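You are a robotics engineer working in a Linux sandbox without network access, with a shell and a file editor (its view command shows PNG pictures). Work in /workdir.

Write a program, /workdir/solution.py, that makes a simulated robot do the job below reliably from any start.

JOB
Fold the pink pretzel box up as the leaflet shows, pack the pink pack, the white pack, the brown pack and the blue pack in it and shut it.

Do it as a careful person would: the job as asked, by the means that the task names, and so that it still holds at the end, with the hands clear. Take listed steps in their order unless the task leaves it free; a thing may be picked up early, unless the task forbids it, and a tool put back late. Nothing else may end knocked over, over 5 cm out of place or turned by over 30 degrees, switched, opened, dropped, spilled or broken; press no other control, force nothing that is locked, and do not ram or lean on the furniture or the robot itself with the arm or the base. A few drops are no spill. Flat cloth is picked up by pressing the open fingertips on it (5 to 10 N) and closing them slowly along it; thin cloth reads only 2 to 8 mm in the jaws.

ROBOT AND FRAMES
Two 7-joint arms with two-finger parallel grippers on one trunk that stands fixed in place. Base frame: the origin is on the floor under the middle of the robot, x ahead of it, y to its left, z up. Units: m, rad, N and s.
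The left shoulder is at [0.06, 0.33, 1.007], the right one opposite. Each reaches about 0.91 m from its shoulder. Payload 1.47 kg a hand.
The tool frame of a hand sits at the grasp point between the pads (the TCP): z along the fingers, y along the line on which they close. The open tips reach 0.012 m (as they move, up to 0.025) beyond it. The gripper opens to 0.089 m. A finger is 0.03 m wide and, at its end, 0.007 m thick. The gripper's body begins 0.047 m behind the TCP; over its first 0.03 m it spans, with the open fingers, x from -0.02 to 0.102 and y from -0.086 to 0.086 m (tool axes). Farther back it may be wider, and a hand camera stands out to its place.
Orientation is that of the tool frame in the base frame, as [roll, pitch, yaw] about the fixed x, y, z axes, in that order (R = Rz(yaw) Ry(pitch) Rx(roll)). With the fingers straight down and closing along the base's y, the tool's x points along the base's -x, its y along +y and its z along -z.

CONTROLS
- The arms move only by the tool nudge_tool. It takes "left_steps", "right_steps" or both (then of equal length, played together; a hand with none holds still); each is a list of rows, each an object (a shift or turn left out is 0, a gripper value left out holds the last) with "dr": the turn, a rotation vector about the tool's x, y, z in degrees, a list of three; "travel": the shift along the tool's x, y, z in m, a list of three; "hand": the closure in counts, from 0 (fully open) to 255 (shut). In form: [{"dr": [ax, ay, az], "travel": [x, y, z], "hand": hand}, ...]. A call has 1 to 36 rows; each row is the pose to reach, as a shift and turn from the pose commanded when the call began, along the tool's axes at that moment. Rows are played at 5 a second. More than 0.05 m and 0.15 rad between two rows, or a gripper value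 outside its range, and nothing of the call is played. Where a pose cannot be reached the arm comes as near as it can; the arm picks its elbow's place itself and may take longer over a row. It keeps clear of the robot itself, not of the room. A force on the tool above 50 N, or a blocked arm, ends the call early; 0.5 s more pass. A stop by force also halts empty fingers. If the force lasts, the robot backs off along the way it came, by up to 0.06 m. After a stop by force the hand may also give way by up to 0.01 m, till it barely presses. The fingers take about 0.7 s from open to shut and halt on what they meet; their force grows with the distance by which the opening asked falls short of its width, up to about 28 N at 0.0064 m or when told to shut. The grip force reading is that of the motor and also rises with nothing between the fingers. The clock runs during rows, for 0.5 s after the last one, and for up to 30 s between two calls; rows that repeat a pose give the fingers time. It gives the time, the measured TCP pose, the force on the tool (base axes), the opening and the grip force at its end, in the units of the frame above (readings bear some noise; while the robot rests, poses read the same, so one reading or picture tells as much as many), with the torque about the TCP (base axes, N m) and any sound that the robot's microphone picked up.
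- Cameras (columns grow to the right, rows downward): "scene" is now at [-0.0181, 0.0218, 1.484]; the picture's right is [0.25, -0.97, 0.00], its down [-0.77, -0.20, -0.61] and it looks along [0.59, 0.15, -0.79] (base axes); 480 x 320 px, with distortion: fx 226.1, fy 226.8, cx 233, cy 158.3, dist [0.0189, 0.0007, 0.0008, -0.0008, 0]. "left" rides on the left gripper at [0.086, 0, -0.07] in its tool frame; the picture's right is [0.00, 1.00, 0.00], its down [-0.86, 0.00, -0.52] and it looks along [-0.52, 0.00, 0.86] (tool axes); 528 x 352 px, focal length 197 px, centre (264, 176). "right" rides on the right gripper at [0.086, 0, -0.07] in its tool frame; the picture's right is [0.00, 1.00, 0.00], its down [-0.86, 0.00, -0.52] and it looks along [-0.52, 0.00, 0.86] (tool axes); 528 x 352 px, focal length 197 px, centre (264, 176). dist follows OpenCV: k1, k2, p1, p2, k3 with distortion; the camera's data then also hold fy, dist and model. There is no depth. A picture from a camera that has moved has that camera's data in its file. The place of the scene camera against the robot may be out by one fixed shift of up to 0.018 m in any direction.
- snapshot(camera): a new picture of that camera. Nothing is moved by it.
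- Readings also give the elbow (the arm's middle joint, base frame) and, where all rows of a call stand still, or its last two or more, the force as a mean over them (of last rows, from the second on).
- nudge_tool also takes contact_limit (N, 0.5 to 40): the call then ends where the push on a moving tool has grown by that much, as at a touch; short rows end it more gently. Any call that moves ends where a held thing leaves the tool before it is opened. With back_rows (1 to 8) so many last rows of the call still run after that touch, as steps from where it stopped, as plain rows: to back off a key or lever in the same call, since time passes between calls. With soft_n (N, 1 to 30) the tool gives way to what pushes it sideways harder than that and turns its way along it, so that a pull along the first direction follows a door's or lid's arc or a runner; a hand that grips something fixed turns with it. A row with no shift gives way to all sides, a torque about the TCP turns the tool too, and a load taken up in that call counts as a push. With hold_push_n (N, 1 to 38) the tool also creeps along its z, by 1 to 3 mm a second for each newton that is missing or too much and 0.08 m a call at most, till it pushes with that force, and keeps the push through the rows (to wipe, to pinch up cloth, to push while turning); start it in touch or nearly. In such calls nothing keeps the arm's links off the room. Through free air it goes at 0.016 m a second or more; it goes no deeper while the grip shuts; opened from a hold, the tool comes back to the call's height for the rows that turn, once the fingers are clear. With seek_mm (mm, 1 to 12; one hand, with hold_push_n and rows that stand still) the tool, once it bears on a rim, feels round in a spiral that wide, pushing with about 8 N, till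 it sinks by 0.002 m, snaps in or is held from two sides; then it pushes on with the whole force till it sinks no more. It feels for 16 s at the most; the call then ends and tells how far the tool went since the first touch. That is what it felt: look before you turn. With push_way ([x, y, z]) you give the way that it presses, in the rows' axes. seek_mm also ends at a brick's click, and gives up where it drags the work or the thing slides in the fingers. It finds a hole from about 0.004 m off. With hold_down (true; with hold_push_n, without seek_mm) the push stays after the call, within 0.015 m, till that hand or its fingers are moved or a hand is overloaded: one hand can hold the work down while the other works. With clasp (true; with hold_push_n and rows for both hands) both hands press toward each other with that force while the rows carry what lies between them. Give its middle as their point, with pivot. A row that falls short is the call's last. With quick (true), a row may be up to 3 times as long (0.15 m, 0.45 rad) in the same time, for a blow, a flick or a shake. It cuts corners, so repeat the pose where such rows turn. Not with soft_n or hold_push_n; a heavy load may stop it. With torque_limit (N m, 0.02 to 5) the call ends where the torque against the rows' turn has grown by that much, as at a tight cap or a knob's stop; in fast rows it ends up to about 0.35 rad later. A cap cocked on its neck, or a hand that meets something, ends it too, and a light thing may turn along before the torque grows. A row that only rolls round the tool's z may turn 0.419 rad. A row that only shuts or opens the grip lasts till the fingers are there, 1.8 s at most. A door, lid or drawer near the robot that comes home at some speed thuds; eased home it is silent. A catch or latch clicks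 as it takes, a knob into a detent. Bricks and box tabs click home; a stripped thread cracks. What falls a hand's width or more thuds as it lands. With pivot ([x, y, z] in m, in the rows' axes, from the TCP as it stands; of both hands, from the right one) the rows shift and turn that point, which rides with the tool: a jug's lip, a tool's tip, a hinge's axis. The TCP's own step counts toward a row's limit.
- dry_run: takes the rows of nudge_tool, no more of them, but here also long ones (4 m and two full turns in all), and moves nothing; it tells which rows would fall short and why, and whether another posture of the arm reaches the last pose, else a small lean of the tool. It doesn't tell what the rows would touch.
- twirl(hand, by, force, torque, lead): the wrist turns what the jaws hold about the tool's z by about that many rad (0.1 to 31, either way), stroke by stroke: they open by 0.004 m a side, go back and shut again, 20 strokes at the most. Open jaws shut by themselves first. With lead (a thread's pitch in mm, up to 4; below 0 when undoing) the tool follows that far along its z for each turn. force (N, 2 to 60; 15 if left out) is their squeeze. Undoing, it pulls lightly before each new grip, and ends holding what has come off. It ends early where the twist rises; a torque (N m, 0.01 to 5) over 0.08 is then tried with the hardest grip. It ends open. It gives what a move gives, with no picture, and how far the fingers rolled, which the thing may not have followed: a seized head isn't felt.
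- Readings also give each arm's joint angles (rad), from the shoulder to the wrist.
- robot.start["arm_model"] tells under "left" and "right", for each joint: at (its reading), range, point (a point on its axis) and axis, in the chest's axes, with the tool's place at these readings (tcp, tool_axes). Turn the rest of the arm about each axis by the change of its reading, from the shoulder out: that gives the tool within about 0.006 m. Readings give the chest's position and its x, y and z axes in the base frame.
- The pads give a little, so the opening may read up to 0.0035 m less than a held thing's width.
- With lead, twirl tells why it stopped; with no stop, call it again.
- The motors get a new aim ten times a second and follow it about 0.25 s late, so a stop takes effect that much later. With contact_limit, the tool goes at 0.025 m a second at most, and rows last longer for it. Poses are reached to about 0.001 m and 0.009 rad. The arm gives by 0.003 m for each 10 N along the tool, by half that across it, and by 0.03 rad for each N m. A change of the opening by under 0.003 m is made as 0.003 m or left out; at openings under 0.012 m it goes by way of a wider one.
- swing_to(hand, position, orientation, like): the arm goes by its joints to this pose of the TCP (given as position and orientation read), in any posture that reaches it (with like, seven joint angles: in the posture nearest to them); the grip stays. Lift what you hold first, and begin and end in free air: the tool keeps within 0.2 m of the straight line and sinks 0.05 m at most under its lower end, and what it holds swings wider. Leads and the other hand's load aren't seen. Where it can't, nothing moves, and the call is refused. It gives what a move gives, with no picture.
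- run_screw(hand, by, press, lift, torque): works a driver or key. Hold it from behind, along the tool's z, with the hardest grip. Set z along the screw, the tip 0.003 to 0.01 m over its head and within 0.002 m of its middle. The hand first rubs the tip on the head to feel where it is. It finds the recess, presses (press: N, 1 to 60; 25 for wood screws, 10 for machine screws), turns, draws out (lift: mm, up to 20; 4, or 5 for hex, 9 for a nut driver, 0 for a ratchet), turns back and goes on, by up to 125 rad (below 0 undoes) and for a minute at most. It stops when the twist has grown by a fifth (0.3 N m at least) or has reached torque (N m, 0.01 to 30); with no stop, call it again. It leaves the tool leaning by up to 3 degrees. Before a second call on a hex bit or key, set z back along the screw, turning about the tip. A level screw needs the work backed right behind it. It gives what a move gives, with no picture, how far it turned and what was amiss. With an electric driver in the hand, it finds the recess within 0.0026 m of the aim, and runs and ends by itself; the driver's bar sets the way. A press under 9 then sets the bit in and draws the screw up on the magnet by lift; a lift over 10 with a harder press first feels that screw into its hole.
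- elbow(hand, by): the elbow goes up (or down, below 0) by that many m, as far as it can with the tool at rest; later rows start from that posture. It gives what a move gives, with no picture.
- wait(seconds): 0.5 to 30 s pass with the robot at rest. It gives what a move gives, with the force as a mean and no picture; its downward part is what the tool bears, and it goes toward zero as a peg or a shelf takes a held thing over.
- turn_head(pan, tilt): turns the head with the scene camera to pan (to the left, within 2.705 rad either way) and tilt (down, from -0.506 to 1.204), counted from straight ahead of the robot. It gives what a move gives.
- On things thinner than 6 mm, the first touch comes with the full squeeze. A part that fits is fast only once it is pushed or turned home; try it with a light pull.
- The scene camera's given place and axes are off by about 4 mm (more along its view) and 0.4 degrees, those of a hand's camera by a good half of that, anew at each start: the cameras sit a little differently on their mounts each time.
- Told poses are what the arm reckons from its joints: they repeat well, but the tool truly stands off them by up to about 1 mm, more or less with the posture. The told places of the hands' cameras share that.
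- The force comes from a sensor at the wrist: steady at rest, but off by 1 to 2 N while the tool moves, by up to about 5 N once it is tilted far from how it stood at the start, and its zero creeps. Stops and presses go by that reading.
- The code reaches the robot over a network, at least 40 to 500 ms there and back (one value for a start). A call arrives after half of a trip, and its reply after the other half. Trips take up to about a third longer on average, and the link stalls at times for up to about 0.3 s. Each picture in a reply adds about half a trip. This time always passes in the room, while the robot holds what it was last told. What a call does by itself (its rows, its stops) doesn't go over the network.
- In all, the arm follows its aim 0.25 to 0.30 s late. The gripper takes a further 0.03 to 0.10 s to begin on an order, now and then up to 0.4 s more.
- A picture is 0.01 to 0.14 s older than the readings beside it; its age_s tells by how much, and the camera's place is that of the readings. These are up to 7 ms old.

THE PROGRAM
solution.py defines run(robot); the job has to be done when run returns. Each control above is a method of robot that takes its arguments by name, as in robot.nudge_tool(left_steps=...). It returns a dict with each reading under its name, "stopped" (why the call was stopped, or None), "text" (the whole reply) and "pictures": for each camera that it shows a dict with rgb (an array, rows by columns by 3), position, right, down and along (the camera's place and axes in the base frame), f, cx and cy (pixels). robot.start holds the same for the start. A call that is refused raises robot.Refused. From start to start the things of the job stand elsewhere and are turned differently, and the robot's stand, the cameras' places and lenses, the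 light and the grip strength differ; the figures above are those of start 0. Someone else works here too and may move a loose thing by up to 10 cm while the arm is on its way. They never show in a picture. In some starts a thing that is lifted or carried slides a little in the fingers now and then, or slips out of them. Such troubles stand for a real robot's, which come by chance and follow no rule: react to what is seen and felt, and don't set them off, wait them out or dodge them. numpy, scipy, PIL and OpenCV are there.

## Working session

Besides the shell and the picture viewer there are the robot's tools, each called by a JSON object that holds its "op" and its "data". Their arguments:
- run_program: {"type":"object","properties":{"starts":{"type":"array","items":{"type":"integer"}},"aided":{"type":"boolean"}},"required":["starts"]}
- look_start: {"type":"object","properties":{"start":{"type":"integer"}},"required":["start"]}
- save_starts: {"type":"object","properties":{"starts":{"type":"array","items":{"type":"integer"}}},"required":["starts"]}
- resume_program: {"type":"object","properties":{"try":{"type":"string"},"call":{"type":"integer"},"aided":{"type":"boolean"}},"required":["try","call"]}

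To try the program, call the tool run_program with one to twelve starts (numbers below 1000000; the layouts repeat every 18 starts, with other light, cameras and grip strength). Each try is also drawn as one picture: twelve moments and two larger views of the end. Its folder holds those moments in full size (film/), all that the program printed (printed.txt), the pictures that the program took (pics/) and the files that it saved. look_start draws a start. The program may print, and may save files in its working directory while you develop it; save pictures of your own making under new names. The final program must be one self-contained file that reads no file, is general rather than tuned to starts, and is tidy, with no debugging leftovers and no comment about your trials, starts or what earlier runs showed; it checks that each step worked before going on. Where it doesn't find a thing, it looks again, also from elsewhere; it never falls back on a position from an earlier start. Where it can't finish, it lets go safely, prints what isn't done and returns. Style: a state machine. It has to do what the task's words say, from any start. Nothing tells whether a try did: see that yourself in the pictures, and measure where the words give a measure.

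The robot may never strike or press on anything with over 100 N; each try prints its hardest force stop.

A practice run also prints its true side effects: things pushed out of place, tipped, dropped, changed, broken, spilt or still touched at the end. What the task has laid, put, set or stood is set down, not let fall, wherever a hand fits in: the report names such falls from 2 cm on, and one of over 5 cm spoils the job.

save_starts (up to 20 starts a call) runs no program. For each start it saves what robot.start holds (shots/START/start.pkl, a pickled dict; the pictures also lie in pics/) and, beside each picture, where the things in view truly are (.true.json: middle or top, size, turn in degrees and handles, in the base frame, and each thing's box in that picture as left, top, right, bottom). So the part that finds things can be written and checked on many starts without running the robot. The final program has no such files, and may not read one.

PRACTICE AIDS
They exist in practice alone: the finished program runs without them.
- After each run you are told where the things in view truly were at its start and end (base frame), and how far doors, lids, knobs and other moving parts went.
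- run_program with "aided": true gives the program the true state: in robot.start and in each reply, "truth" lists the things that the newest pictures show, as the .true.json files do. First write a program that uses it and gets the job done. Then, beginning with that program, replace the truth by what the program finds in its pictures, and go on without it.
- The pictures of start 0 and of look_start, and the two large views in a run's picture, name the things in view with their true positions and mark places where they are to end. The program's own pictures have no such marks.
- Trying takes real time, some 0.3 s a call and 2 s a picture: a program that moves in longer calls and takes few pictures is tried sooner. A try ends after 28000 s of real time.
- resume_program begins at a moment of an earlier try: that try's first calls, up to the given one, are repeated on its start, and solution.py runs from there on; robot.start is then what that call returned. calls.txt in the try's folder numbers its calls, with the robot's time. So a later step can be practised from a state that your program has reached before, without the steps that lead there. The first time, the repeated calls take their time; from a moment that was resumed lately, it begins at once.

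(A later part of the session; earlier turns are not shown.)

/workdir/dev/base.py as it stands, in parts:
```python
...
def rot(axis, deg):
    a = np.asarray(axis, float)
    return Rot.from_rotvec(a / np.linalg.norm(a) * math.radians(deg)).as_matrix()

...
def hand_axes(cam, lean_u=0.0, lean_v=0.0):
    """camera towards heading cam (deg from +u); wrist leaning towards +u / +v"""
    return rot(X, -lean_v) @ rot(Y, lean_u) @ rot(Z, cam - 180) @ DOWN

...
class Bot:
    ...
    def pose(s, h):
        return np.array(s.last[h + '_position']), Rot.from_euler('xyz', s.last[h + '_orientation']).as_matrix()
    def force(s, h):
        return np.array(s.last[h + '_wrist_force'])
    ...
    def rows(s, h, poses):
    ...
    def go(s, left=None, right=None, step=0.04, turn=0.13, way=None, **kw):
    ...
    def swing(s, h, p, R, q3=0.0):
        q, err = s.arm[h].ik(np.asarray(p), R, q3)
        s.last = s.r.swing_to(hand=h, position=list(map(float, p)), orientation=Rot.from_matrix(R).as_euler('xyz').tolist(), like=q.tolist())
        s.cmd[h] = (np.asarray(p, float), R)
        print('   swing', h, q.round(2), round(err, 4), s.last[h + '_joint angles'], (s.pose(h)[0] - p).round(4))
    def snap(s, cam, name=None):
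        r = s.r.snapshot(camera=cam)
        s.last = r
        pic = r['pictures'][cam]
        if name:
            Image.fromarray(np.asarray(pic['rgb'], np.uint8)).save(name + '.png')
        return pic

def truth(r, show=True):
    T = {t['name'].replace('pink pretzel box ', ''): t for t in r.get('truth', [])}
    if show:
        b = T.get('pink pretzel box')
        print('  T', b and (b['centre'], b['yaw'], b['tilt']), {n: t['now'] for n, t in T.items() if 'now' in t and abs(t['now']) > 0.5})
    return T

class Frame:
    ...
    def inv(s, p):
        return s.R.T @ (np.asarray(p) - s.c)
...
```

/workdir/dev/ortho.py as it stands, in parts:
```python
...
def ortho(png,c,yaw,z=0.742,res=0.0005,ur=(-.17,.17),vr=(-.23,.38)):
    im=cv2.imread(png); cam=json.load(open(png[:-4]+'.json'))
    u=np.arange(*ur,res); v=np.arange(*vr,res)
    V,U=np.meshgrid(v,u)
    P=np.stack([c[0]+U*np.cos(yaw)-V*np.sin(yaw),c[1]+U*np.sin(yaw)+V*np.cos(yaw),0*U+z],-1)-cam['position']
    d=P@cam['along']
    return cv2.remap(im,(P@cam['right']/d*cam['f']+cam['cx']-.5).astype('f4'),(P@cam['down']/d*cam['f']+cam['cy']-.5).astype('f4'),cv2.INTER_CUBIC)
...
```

View /workdir/tmp/a.png

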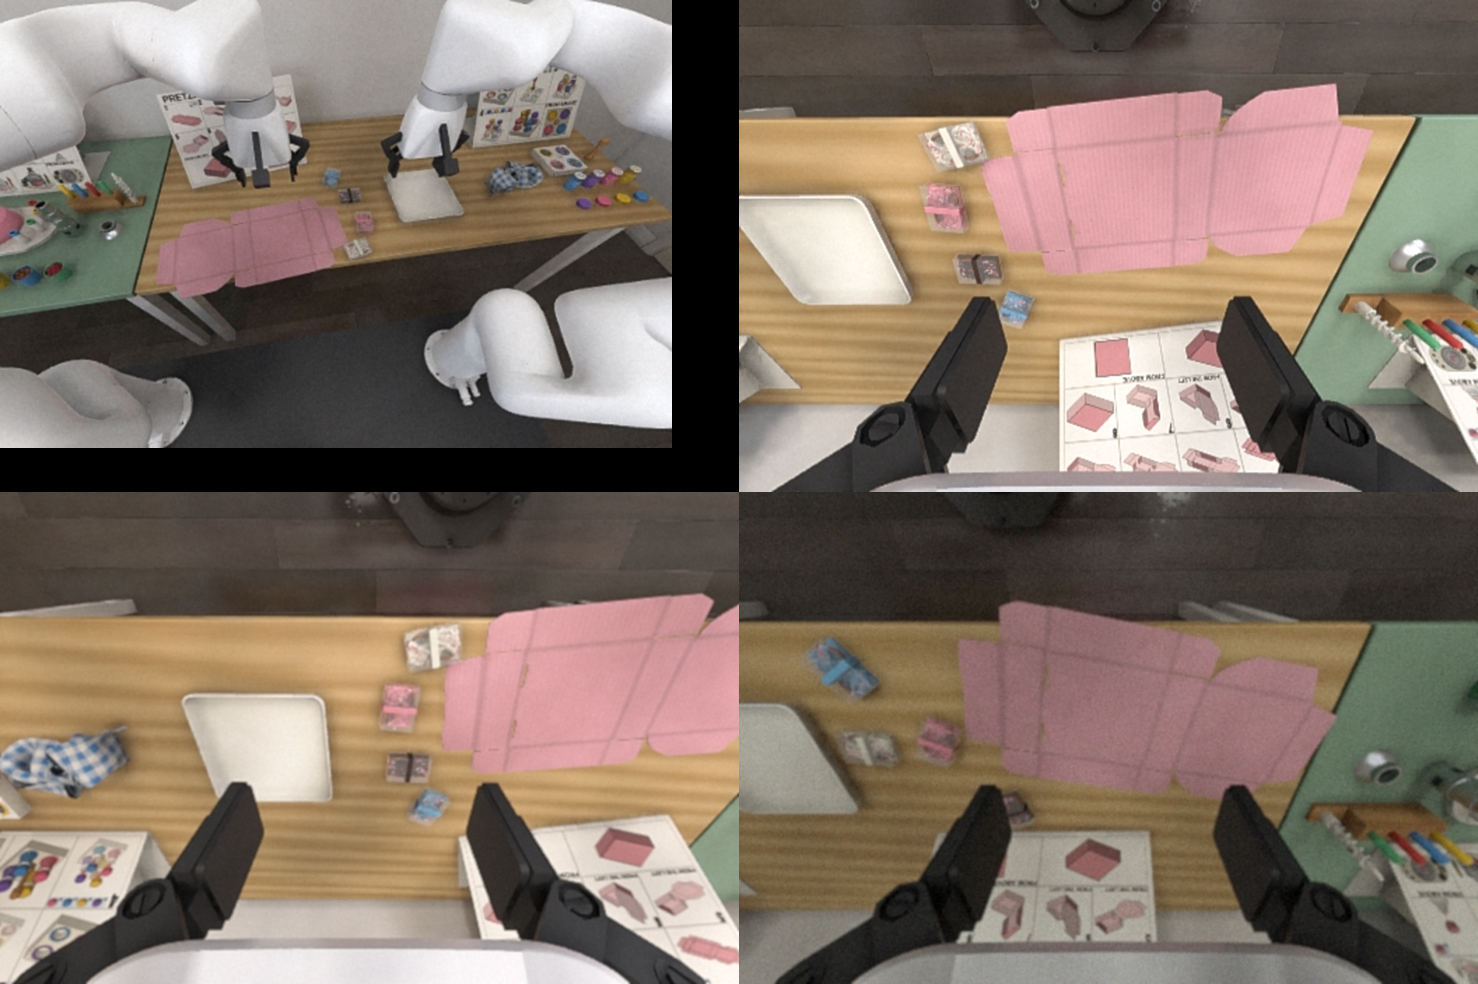

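```bash
cd /workdir; cat > dev/t1.py <<'EOF'
np.set_printoptions(suppress=True)
def boxframe(T):
    c=np.array(T['pink pretzel box']['centre'][:2]); num=[]
    for n,sg in (('back wall',1),('front wall',-1),('inner wall',-1),('wall top',-1)):
        if n in T: d=np.array(T[n]['centre'][:2])-c; num.append(sg*d*np.linalg.norm(d))
    d=np.sum(num,0)
    return Frame(c, math.degrees(math.atan2(d[1],d[0]))-90), round(math.degrees(math.atan2(d[1],d[0]))-90,2)
def run(robot):
    b = Bot(robot)
    F = Frame((0.465,0.055), 5.46)
    b.snap('scene')
    # drag test
    b.swing('left', [0.45,0.35,0.98], hand_axes(0))
    R=F.R@hand_axes(180)
    b.go(right=[(F.p(0,0,0.045),R,0.089)]); b.go(right=[(F.p(0,0,0.018),R)],step=0.006)
    b.go(right=[(None,None)]*8, hold_push_n=6, way=-Z)
    p=b.cmd['right'][0]; print(p, b.force('right'))
    for k in (1,2):
        b.go(right=[(p+k*np.array([0.02,0.01,0]), rot(Z,-2.73*k)@R)],step=0.004, hold_push_n=6, way=-Z)
        print('drag',b.pose('right')[0], b.force('right'), boxframe(truth(b.last))[1])
    b.go(right=[(b.cmd['right'][0]+Z*0.03,None)],step=0.01); b.cmd['right']=b.pose('right')
    F,yaw=boxframe(truth(b.last)); print(yaw)
    Rh = F.R @ hand_axes(90,0,-35)
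    p = F.p(0,-0.035,0.006)-Rh[:,2]*0.0245+Rh[:,0]*0.015
    r=b.go(left=[(None,None,0)], right=[(p+Z*0.06, Rh, 0),(p+Z*0.02, Rh, 0)])
    r=b.go(right=[(p, Rh, 0)],step=0.006)
    r=b.go(right=[(None,None)]*8, hold_push_n=15, hold_down=True, way=-Z)
    F,yaw=boxframe(truth(b.last)); print(yaw)
    def L(u,z,t):
        R = F.R @ hand_axes(0,t)
        return (F.p(u,0.055,z)-R[:,2]*0.0245+R[:,0]*0.015, R, 0)
    def meas():
        p,R=b.pose('left')
        return F.inv(p+R[:,2]*0.0245-R[:,0]*0.015)
    def rep(tag):
        r=b.last
        T=truth(r,False)
        print(tag, (meas()*1000).round(1)[[0,2]], (F.R.T@(np.array(r['left_wrist_force']))).round(1)[[0,2]], T['right side']['now'])
        return T
    def arc(rr,a,t): return L(0.0835+rr*math.cos(math.radians(a)),0.0002+rr*math.sin(math.radians(a)),t)
    def sync(): b.cmd['left']=b.pose('left')
    b.go(left=[L(0.15,0.12,0)])
    for t0,amax in ((-1,13),(-8,13),(-16,13),(-26,13),(-8,40)):
        r=b.go(left=[L(0.145,0.025,t0)]); b.go(left=[L(0.143,0.003,t0)],step=0.006)
        r=b.go(left=[(None,None)]*8, hold_push_n=2, way=-Z); rep(f'{t0} down')
        b.go(left=[arc(0.056,0,t0)]*2)
        b.go(left=[(None,None)]*4, hold_push_n=6, way=-F.R@X); rep('  edge')
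        u0=meas()[0]-0.0835
        b.go(left=[arc(u0,a,t0) for a in np.linspace(2,amax,amax//3+1)], hold_push_n=6, way=-F.R@rot(Y,-amax/2)@X); rep('  up')
        b.go(left=[arc(0.062,amax,t0),arc(0.08,20,t0)]); sync(); T=rep('  off')
    def path(a):
        a_=math.radians(a)
        if a<90: return L(0.0835+0.0525*math.cos(a_),max(0.003,0.054*math.sin(a_)-0.009),0)
        return L(0.0835+0.045*math.cos(a_),0.045*math.sin(a_),0)
    a0=T['right side']['now']
    if a0<4: return
    p=path(a0); amax=152
    b.go(left=[L(0.15,0.03,0)]); b.go(left=[(p[0]+F.R@X*0.012,p[1])],step=0.008)
    b.go(left=[path(a) for a in np.linspace(a0,amax,int((amax-a0)/5)+1)]+[(None,None)]*4); rep(f'push {amax}')
    b.go(left=[path(a) for a in np.arange(amax,70,-10)]+[L(0.15,0.045,0)]+[(None,None)]*3); T=rep('off')
    for amin in (55,30,5):
        b.go(left=[L(0.12,0.08,0),L(0.03,0.08,0),L(0.03,0.04,0)])
        b.go(left=[L(0.0835-0.03+0.04*math.cos(math.radians(a)),0.002+0.04*math.sin(math.radians(a)),0) for a in np.linspace(90,amin,14)]+[(None,None)]*3); rep(f'back {amin}')
        b.go(left=[L(0.0835-0.03+0.04*math.cos(math.radians(a)),0.002+0.04*math.sin(math.radians(a)),0) for a in np.linspace(amin,100,8)]+[L(0.03,0.08,0)]+[(None,None)]*3); rep('off')
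EOF
cat dev/base.py dev/t1.py > solution.py
```

```text
(no output)
```

{"op": "run_program", "data": {"starts": [7], "aided": true}}

```text
start 7: the program ran to its end; ended at 75 s after 47 calls; force stops 0; side effects: wb box is still touched; picture: runs/013_start7/film.png
truly, at the start (base frame, m): pink pretzel box middle [0.465, 0.055, 0.741], turned 6.0 degrees; pink pack middle [0.476, -0.217, 0.75], turned -96.0 degrees; pink pretzel box inside top [0.465, 0.056, 0.742], turned 6.0 degrees; white pack middle [0.384, -0.176, 0.75], turned 12.0 degrees; brown pack middle [0.593, -0.194, 0.75], turned 177.0 degrees; blue pack middle [0.692, -0.148, 0.75], turned -115.0 degrees; pink pretzel box left side middle [0.355, 0.044, 0.741], turned to -0.0 degrees (shut 90.0, open 0.0); pink pretzel box left front ear middle [0.366, -0.069, 0.741], turned to 0.0 degrees (shut 90.0, open 0.0); pink pretzel box left back ear middle [0.344, 0.157, 0.741], turned to 0.0 degrees (shut 90.0, open 0.0); pink pretzel box front wall middle [0.476, -0.059, 0.741], turned to -0.0 degrees (shut 90.0, open 0.0); pink pretzel box back wall middle [0.454, 0.168, 0.741], turned to -0.0 degrees (shut 90.0, open 0.0); pink pretzel box wall top middle [0.479, -0.088, 0.741], turned to -0.0 degrees (shut 90.0, open 0.0); pink pretzel box inner wall middle [0.481, -0.117, 0.741], turned to -0.0 degrees (shut 90.0, open 0.0); pink pretzel box right side middle [0.575, 0.065, 0.741], turned to 0.0 degrees (shut 90.0, open 0.0); pink pretzel box right front ear middle [0.586, -0.048, 0.741], turned to -0.0 degrees (shut 90.0, open 0.0); pink pretzel box right back ear middle [0.564, 0.178, 0.741], turned to 0.0 degrees (shut 90.0, open 0.0)
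truly, at the end (base frame, m): pink pretzel box middle [0.5, 0.072, 0.741], turned 5.0 degrees; pink pack middle [0.476, -0.217, 0.75], turned -96.0 degrees; pink pretzel box inside top [0.499, 0.073, 0.742], turned 5.0 degrees; white pack middle [0.384, -0.176, 0.75], turned 12.0 degrees; brown pack middle [0.593, -0.194, 0.75], turned 177.0 degrees; blue pack middle [0.692, -0.148, 0.75], turned -115.0 degrees; pink pretzel box front wall middle [0.509, -0.042, 0.741], turned to 0.0 degrees (shut 90.0, open 0.0); pink pretzel box right side middle [0.61, 0.081, 0.742], turned to 2.2 degrees (shut 90.0, open 0.0); pink pretzel box right back ear middle [0.6, 0.194, 0.742], turned to 0.0 degrees (shut 90.0, open 0.0); pink pretzel box wall top middle [0.511, -0.071, 0.741], turned to -0.0 degrees (shut 90.0, open 0.0); pink pretzel box left side middle [0.389, 0.063, 0.741], turned to 0.0 degrees (shut 90.0, open 0.0); pink pretzel box right front ear middle [0.619, -0.033, 0.742], turned to 0.0 degrees (shut 90.0, open 0.0); pink pretzel box inner wall middle [0.513, -0.1, 0.741], turned to -0.0 degrees (shut 90.0, open 0.0); pink pretzel box left front ear middle [0.399, -0.05, 0.741], turned to 0.0 degrees (shut 90.0, open 0.0); pink pretzel box back wall middle [0.49, 0.186, 0.741], turned to 0.0 degrees (shut 90.0, open 0.0); box leaflet middle [0.847, 0.154, 0.873], turned -80.0 degrees
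truly, parts that move: pink pretzel box left side turns from 90 (shut) to 0 (open) degrees: -0 at the start, -0 to -0 on the way, 0 at the end; pink pretzel box left front ear turns from 90 (shut) to 0 (open) degrees: 0 at the start, 0 to 0 on the way, 0 at the end; pink pretzel box left back ear turns from 90 (shut) to 0 (open) degrees: 0 at the start, 0 to 0 on the way, 0 at the end; pink pretzel box front wall turns from 90 (shut) to 0 (open) degrees: -0 at the start, -0 to -0 on the way, 0 at the end; pink pretzel box back wall turns from 90 (shut) to 0 (open) degrees: -0 at the start, -0 to -0 on the way, 0 at the end; pink pretzel box wall top turns from 90 (shut) to 0 (open) degrees: -0 at the start, -0 to -0 on the way, -0 at the end; pink pretzel box inner wall turns from 90 (shut) to 0 (open) degrees: -0 at the start, -0 to -0 on the way, -0 at the end; pink pretzel box right side turns from 90 (shut) to 0 (open) degrees: 0 at the start, 0 to 13.1 on the way, 2.2 at the end
   swing left [-0.05 -0.27  0.    2.29 -0.    1.13 -0.05] 0.0001 [-0.024, -0.274, -0.026, 2.286, -0.003, 1.129, -0.047] [-0.0003 -0.0002  0.    ]
[0.4648 0.0565 0.7537] [-1.7 -0.8  6.1]
  T ([0.483, 0.063, 0.741], 4.0, 0) {}
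drag [0.4844 0.0666 0.7539] [-2.6 -1.4  6.4] 4.41
  T ([0.5, 0.071, 0.741], 3.0, 0) {}
drag [0.5042 0.0761 0.7538] [-2.  -0.9  5.5] 3.26
  T ([0.5, 0.071, 0.741], 3.0, 0) {}
3.26
  T ([0.501, 0.071, 0.741], 4.0, 0) {}
3.36
-1 down [143.2   0.4] [-0.3  0.6] 0.0
  edge [136.3   2.1] [5.4 0.3] 1.2
  up [126.1   9.2] [-0.6  0.4] -0.0
  off [159.2  27.9] [0.1 0.3] 0.0
-8 down [143.7   0.2] [-0.5  3.8] 0.0
  edge [136.7  -0. ] [4.3 2.4] 0.0
  up [132.   10.1] [0.  0.3] 0.4
  off [158.9  28.1] [-0.2  0.4] 0.4
-16 down [142.5   0.8] [-0.4  0.7] 0.3
  edge [136.3   1.1] [6.  0.3] 1.3
  up [134.4  12. ] [6.  0.2] 13.1
  off [155.8  25.4] [-0.2  0.9] 0.0
-26 down [142.7   0.5] [-0.2  0.5] 0.0
  edge [136.    1.2] [3.6 2.5] -0.0
  up [125.4  10. ] [0.1 0.7] -0.0
  off [158.5  27.3] [-0.4  0.7] 0.0
-8 down [143.3   0.2] [-0.1  1.2] 0.0
  edge [135.8   1.1] [6.  0.7] 1.3
  up [105.9  27.1] [0.1 0.5] 2.2
  off [159.1  28.3] [0.6 1.5] 2.2
```

```bash
cd /workdir; cat > dev/t1.py <<'EOF'
np.set_printoptions(suppress=True)
def run(robot):
    b = Bot(robot)
    F = Frame((0.465,0.055), 5.46)
    b.snap('scene')
    b.swing('left', [0.55,0.25,0.98], hand_axes(0))
    Rh = F.R @ hand_axes(90,0,-35)
    p = F.p(0,-0.035,0.006)-Rh[:,2]*0.0245+Rh[:,0]*0.015
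    r=b.go(left=[(None,None,0)], right=[(p+Z*0.1, Rh, 0),(p+Z*0.02, Rh, 0)])
    r=b.go(right=[(p, Rh, 0)],step=0.006)
    r=b.go(right=[(None,None)]*8, hold_push_n=15, hold_down=True, way=-Z)
    F = Frame((0.4655,0.056), 5.46)
    cam=0
    def off(R): return -R[:,2]*0.0245+(R[:,0]*0.015 if cam==0 else F.R@rot(Y,t0)@X*0.0055)
    def L(u,z):
        R = F.R @ rot(Y,t0)@ hand_axes(cam)
        return (F.p(u,0.055,z)+off(R), R, 0)
    def meas():
        p,R=b.pose('left')
        return F.inv(p-off(R))
    def rep(tag):
        r=b.last
        T=truth(r,False); f=F.R.T@(np.array(r['left_wrist_force'])); m=meas()*1000
        a=T['right side']['now']
        print(f"{tag}[{m[0]:.1f} {m[2]:.1f}|{f[0]:.1f} {f[2]:.1f}|{54*math.sin(math.radians(a))-m[2]:.1f}]",end=' ')
        return f
    def sync(): b.cmd['left']=b.pose('left')
    t0=0
    b.go(left=[L(0.15,0.12)])
    for cam,t0,push in ((0,-8,3),(0,-8,6),(0,-16,3),(0,-16,6),(0,3,4),(90,-32,6),(90,-32,3),(90,-22,4)):
        if cam==90 and push==6: b.go(left=[L(0.15,0.05)])
        print('\n',cam,t0,push)
        r=b.go(left=[L(0.145,0.025)]); b.go(left=[L(0.141,0.002)],step=0.006)
        r=b.go(left=[(None,None)]*8, hold_push_n=2, way=-Z); rep('d')
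        b.go(left=[(None,None)]*8, hold_push_n=push, way=-F.R@X); rep('e')
        m=meas(); c=b.cmd['left'][0]; z0=max(m[2],0)
        for z in (0.002,0.005,0.009,0.013):
            du=math.sqrt(0.054**2-z*z)-math.sqrt(0.054**2-z0*z0)
            b.cmd['left']=(np.zeros(3),b.cmd['left'][1])
            d=F.R@np.array([du,0,z-z0]); z0=z
            b.last=robot.nudge_tool(left_steps=b.rows('left',[(d,b.cmd['left'][1],None)]))
            if rep('')[0]<1: break
        sync()
        b.go(left=[L(0.15,0.013),L(0.16,0.025)]); sync()
EOF
cat dev/base.py dev/t1.py > solution.py
```

```text
(no output)
```

{"op": "run_program", "data": {"starts": [7], "aided": true}}

```text
start 7: the program ran to its end; ended at 104 s after 74 calls; force stops 0; side effects: wb box is still touched; picture: runs/014_start7/film.png
truly, at the start (base frame, m): pink pretzel box middle [0.465, 0.055, 0.741], turned 6.0 degrees; pink pack middle [0.476, -0.217, 0.75], turned -96.0 degrees; pink pretzel box inside top [0.465, 0.056, 0.742], turned 6.0 degrees; white pack middle [0.384, -0.176, 0.75], turned 12.0 degrees; brown pack middle [0.593, -0.194, 0.75], turned 177.0 degrees; blue pack middle [0.692, -0.148, 0.75], turned -115.0 degrees; pink pretzel box left side middle [0.355, 0.044, 0.741], turned to -0.0 degrees (shut 90.0, open 0.0); pink pretzel box left front ear middle [0.366, -0.069, 0.741], turned to 0.0 degrees (shut 90.0, open 0.0); pink pretzel box left back ear middle [0.344, 0.157, 0.741], turned to 0.0 degrees (shut 90.0, open 0.0); pink pretzel box front wall middle [0.476, -0.059, 0.741], turned to -0.0 degrees (shut 90.0, open 0.0); pink pretzel box back wall middle [0.454, 0.168, 0.741], turned to -0.0 degrees (shut 90.0, open 0.0); pink pretzel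 box wall top middle [0.479, -0.088, 0.741], turned to -0.0 degrees (shut 90.0, open 0.0); pink pretzel box inner wall middle [0.481, -0.117, 0.741], turned to -0.0 degrees (shut 90.0, open 0.0); pink pretzel box right side middle [0.575, 0.065, 0.741], turned to 0.0 degrees (shut 90.0, open 0.0); pink pretzel box right front ear middle [0.586, -0.048, 0.741], turned to -0.0 degrees (shut 90.0, open 0.0); pink pretzel box right back ear middle [0.564, 0.178, 0.741], turned to 0.0 degrees (shut 90.0, open 0.0)
truly, at the end (base frame, m): pink pretzel box middle [0.465, 0.056, 0.741], turned 6.0 degrees; pink pack middle [0.476, -0.217, 0.75], turned -96.0 degrees; pink pretzel box inside top [0.465, 0.057, 0.742], turned 6.0 degrees; white pack middle [0.384, -0.176, 0.75], turned 12.0 degrees; brown pack middle [0.593, -0.194, 0.75], turned 177.0 degrees; blue pack middle [0.692, -0.148, 0.75], turned -115.0 degrees; pink pretzel box front wall middle [0.478, -0.058, 0.741], turned to 0.0 degrees (shut 90.0, open 0.0); pink pretzel box right side middle [0.575, 0.068, 0.741], turned to 0.0 degrees (shut 90.0, open 0.0); pink pretzel box right back ear middle [0.562, 0.181, 0.741], turned to 0.0 degrees (shut 90.0, open 0.0); pink pretzel box wall top middle [0.481, -0.087, 0.741], turned to -0.0 degrees (shut 90.0, open 0.0); pink pretzel box left side middle [0.355, 0.044, 0.741], turned to 0.0 degrees (shut 90.0, open 0.0); pink pretzel box left front ear middle [0.368, -0.07, 0.741], turned to 0.0 degrees (shut 90.0, open 0.0); pink pretzel box right front ear middle [0.587, -0.045, 0.741], turned to 0.0 degrees (shut 90.0, open 0.0); pink pretzel box inner wall middle [0.484, -0.116, 0.741], turned to -0.0 degrees (shut 90.0, open 0.0); pink pretzel box back wall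 middle [0.452, 0.169, 0.741], turned to 0.0 degrees (shut 90.0, open 0.0); pink pretzel box left back ear middle [0.343, 0.157, 0.741], turned to 0.0 degrees (shut 90.0, open 0.0)
truly, parts that move: pink pretzel box left side turns from 90 (shut) to 0 (open) degrees: -0 at the start, -0 to -0 on the way, 0 at the end; pink pretzel box left front ear turns from 90 (shut) to 0 (open) degrees: 0 at the start, 0 to 0 on the way, 0 at the end; pink pretzel box left back ear turns from 90 (shut) to 0 (open) degrees: 0 at the start, 0 to 0 on the way, 0 at the end; pink pretzel box front wall turns from 90 (shut) to 0 (open) degrees: -0 at the start, -0 to -0 on the way, 0 at the end; pink pretzel box back wall turns from 90 (shut) to 0 (open) degrees: -0 at the start, -0 to -0 on the way, 0 at the end; pink pretzel box wall top turns from 90 (shut) to 0 (open) degrees: -0 at the start, -0 to -0 on the way, -0 at the end; pink pretzel box inner wall turns from 90 (shut) to 0 (open) degrees: -0 at the start, -0 to -0 on the way, -0 at the end; pink pretzel box right side turns from 90 (shut) to 0 (open) degrees: 0 at the start, 0 to 13.1 on the way, 0 at the end
   swing left [ 0.16  0.08  0.    1.91 -0.    1.15  0.16] 0.0002 [0.168, 0.082, -0.005, 1.906, 0.0, 1.157, 0.161] [-0.0001 -0.0001  0.0002]

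 0 -8 3
d[141.0 0.1|0.9 2.4|-0.1] e[138.1 0.1|1.3 3.0|-0.1] [137.7 0.8|3.2 0.4|-0.2] [137.4 3.3|2.2 -0.1|-0.0] [135.7 7.5|-0.1 0.3|-7.3] 
 0 -8 6
d[141.3 0.2|-0.4 2.5|0.0] e[137.3 0.3|5.7 1.2|0.0] [137.2 1.4|5.7 0.8|0.2] [136.7 4.7|5.9 0.4|0.0] [136.2 8.5|6.0 0.0|-0.0] [135.4 12.1|6.1 -0.6|0.1] 
 0 -16 3
d[140.9 -0.1|-0.8 3.6|0.1] e[137.3 0.1|2.1 3.4|-0.1] [137.2 0.2|3.3 0.5|-0.1] [135.3 2.9|-0.5 0.3|-2.9] 
 0 -16 6
d[141.0 0.0|-0.3 2.1|-0.0] e[131.2 2.1|1.2 3.4|-2.1] [130.8 2.1|1.2 3.5|-2.1] [129.1 2.1|-0.4 1.1|-2.1] 
 0 3 4
d[139.9 1.6|0.2 0.7|-1.6] e[136.6 1.5|3.5 1.3|-1.5] [136.6 2.0|3.6 0.5|-1.5] [136.7 4.3|3.1 0.3|-1.6] [135.9 9.0|3.9 -0.2|-1.5] [134.1 13.5|0.1 0.6|-13.5] 
 90 -32 6
d[141.0 0.0|-0.0 0.9|-0.0] e[138.1 1.6|5.8 1.0|-0.0] [138.1 2.2|5.8 0.6|-0.1] [137.7 4.4|5.0 0.0|0.1] [137.1 8.2|6.2 0.0|0.0] [136.5 12.4|5.4 -0.3|-0.2] 
 90 -32 3
d[141.4 -0.6|-0.7 3.5|0.6] e[138.9 -0.5|2.9 3.1|0.5] [138.4 0.4|4.0 0.7|0.5] [138.3 3.1|3.6 0.3|0.6] [137.9 6.5|3.3 -0.3|0.7] [137.0 10.6|3.6 -0.7|0.1] 
 90 -22 4
d[141.6 -0.2|0.4 2.4|0.2] e[138.2 -0.3|3.6 2.7|0.3] [137.8 0.5|4.3 0.3|0.3] [137.6 3.7|4.5 0.3|0.2] [137.3 7.2|3.7 -0.2|0.4] [136.0 11.0|4.0 -0.1|0.4]
```

```bash
cd /workdir; cat dev/ortho.py; ls runs/002_start0/pics runs/003_start0/pics runs/004_start10/pics runs/005_start0/pics | tr '\n' ' '; cat runs/002_start0/solution.py | tail -30
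```

```text
import json,numpy as np,cv2,sys
def ortho(png,c,yaw,z=0.742,res=0.0005,ur=(-.17,.17),vr=(-.23,.38)):
    im=cv2.imread(png); cam=json.load(open(png[:-4]+'.json'))
    u=np.arange(*ur,res); v=np.arange(*vr,res)
    V,U=np.meshgrid(v,u)
    P=np.stack([c[0]+U*np.cos(yaw)-V*np.sin(yaw),c[1]+U*np.sin(yaw)+V*np.cos(yaw),0*U+z],-1)-cam['position']
    d=P@cam['along']
    return cv2.remap(im,(P@cam['right']/d*cam['f']+cam['cx']-.5).astype('f4'),(P@cam['down']/d*cam['f']+cam['cy']-.5).astype('f4'),cv2.INTER_CUBIC)
if __name__=='__main__':
    o=[]
    for k in ('016','018'):
        a=ortho(f'runs/002_start0/pics/{k}_left.png',(0.529,0.304),np.radians(-10.55))
        for v in range(-200,381,50): cv2.line(a,(int((v+230)*2),0),(int((v+230)*2),8),(255,255,255)); cv2.putText(a,str(v),(int((v+230)*2)-10,22),0,.4,(255,255,255))
        for u in range(-150,151,50): cv2.line(a,(0,int((u+170)*2)),(8,int((u+170)*2)),(255,255,255)); cv2.putText(a,str(u),(10,int((u+170)*2)+4),0,.4,(255,255,255))
        o.append(a)
    cv2.imwrite('tmp/a.png',np.vstack(o))
runs/002_start0/pics: 000_left.json 000_left.png 000_right.json 000_right.png 000_scene.json 000_scene.png 003_left.json 003_left.png 006_left.json 006_left.png 008_left.json 008_left.png 011_left.json 011_left.png 013_left.json 013_left.png 016_left.json 016_left.png 018_left.json 018_left.png  runs/003_start0/pics: 000_left.json 000_left.png 000_right.json 000_right.png 000_scene.json 000_scene.png 004_left.json 004_left.png 006_left.json 006_left.png 008_left.json 008_left.png 011_left.json 011_left.png 014_left.json 014_left.png 016_left.json 016_left.png 018_left.json 018_left.png 021_left.json 021_left.png  runs/004_start10/pics: 000_left.json 000_left.png 000_right.json 000_right.png 000_scene.json 000_scene.png 004_right.json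 004_right.png 006_right.json 006_right.png 009_right.json 009_right.png 011_right.json 011_right.png 014_right.json 014_right.png 017_right.json 017_right.png 019_right.json 019_right.png 022_right.json 022_right.png 023_left.json 023_left.png  runs/005_start0/pics: 000_left.json 000_left.png 000_right.json 000_right.png 000_scene.json 000_scene.png 011_scene.json 011_scene.png 045_left.json 045_left.png 049_left.json 049_left.png         for i in range(0, n, 36):
            args = {h + '_steps': s.rows(h, P[h][i:i + 36]) for h in P}
            s.last = s.r.nudge_tool(**args, **kw)
            for h in P:
                s.cmd[h] = P[h][i:i + 36][-1][:2]
            if s.last['stopped']:
                print('STOPPED', s.last['stopped'])
                for h in P:
                    s.cmd[h] = s.pose(h)
                break
        return s.last
    def snap(s, cam, name=None):
        r = s.r.snapshot(camera=cam)
        pic = r['pictures'][cam]
        if name:
            Image.fromarray(np.asarray(pic['rgb'], np.uint8)).save(name + '.png')
        return pic
def run(robot):
    b = Bot(robot)
    R = rot(Y, -30) @ DOWN
    r = b.go(left=[([0.62, 0.25, 0.93], R)])
    print(r['text']); print(r.keys(), r['pictures'].keys())
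    for i,(p) in enumerate([[0.72,0.33,0.95],[0.72,0.17,0.95],[0.70,0.17,0.86],[0.70,0.33,0.86]]):
        r = b.go(left=[(p, R, 0.089)])
        b.snap('left', f'leaf{i}')
        print(b.pose('left'), b.cmd['left'])
    for i,(p) in enumerate([[0.53,0.33,0.95],[0.56,0.2,0.85],[0.56,0.45,0.85]]):
        r = b.go(left=[(p, rot(Y,25)@DOWN, 0.089)])
        b.snap('left', f'blank{i}')
    print(r.get('truth'))
```

```bash
cd /workdir; cat > tmp/o.py <<'EOF'
import sys; sys.path.insert(0,'dev')
from ortho import *
a=ortho('runs/002_start0/pics/018_left.png',(0.529,0.304),np.radians(-10.45),res=0.00025,ur=(0.05,0.15),vr=(0.06,0.37))
b=ortho('runs/002_start0/pics/018_left.png',(0.529,0.304),np.radians(-10.45),res=0.00025,ur=(-0.15,-0.05),vr=(0.06,0.37))
c=ortho('runs/002_start0/pics/016_left.png',(0.529,0.304),np.radians(-10.45),res=0.00025,ur=(0.02,0.15),vr=(-0.22,0.09))
for im,u0,v0 in ((a,50,60),(b,-150,60),(c,20,-220)):
    im[:]=np.clip(im.astype(float)*1.5,0,255)
    for v in range(v0,v0+310,10):
        for u in range(u0,u0+130,10):
            cv2.circle(im,((v-v0)*4,(u-u0)*4),1,(255,255,255),-1)
        if v%20==0: cv2.putText(im,str(v),((v-v0)*4-12,12),0,.4,(255,255,0))
    for u in range(u0,u0+130,10): cv2.putText(im,str(u),(2,(u-u0)*4+4),0,.4,(255,255,0))
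cv2.imwrite('tmp/a.png',np.vstack([a[:400,:1240],b[:400,:1240],c[:,:1240]]))
EOF
python3 tmp/o.py
```

```text
(no output)
```

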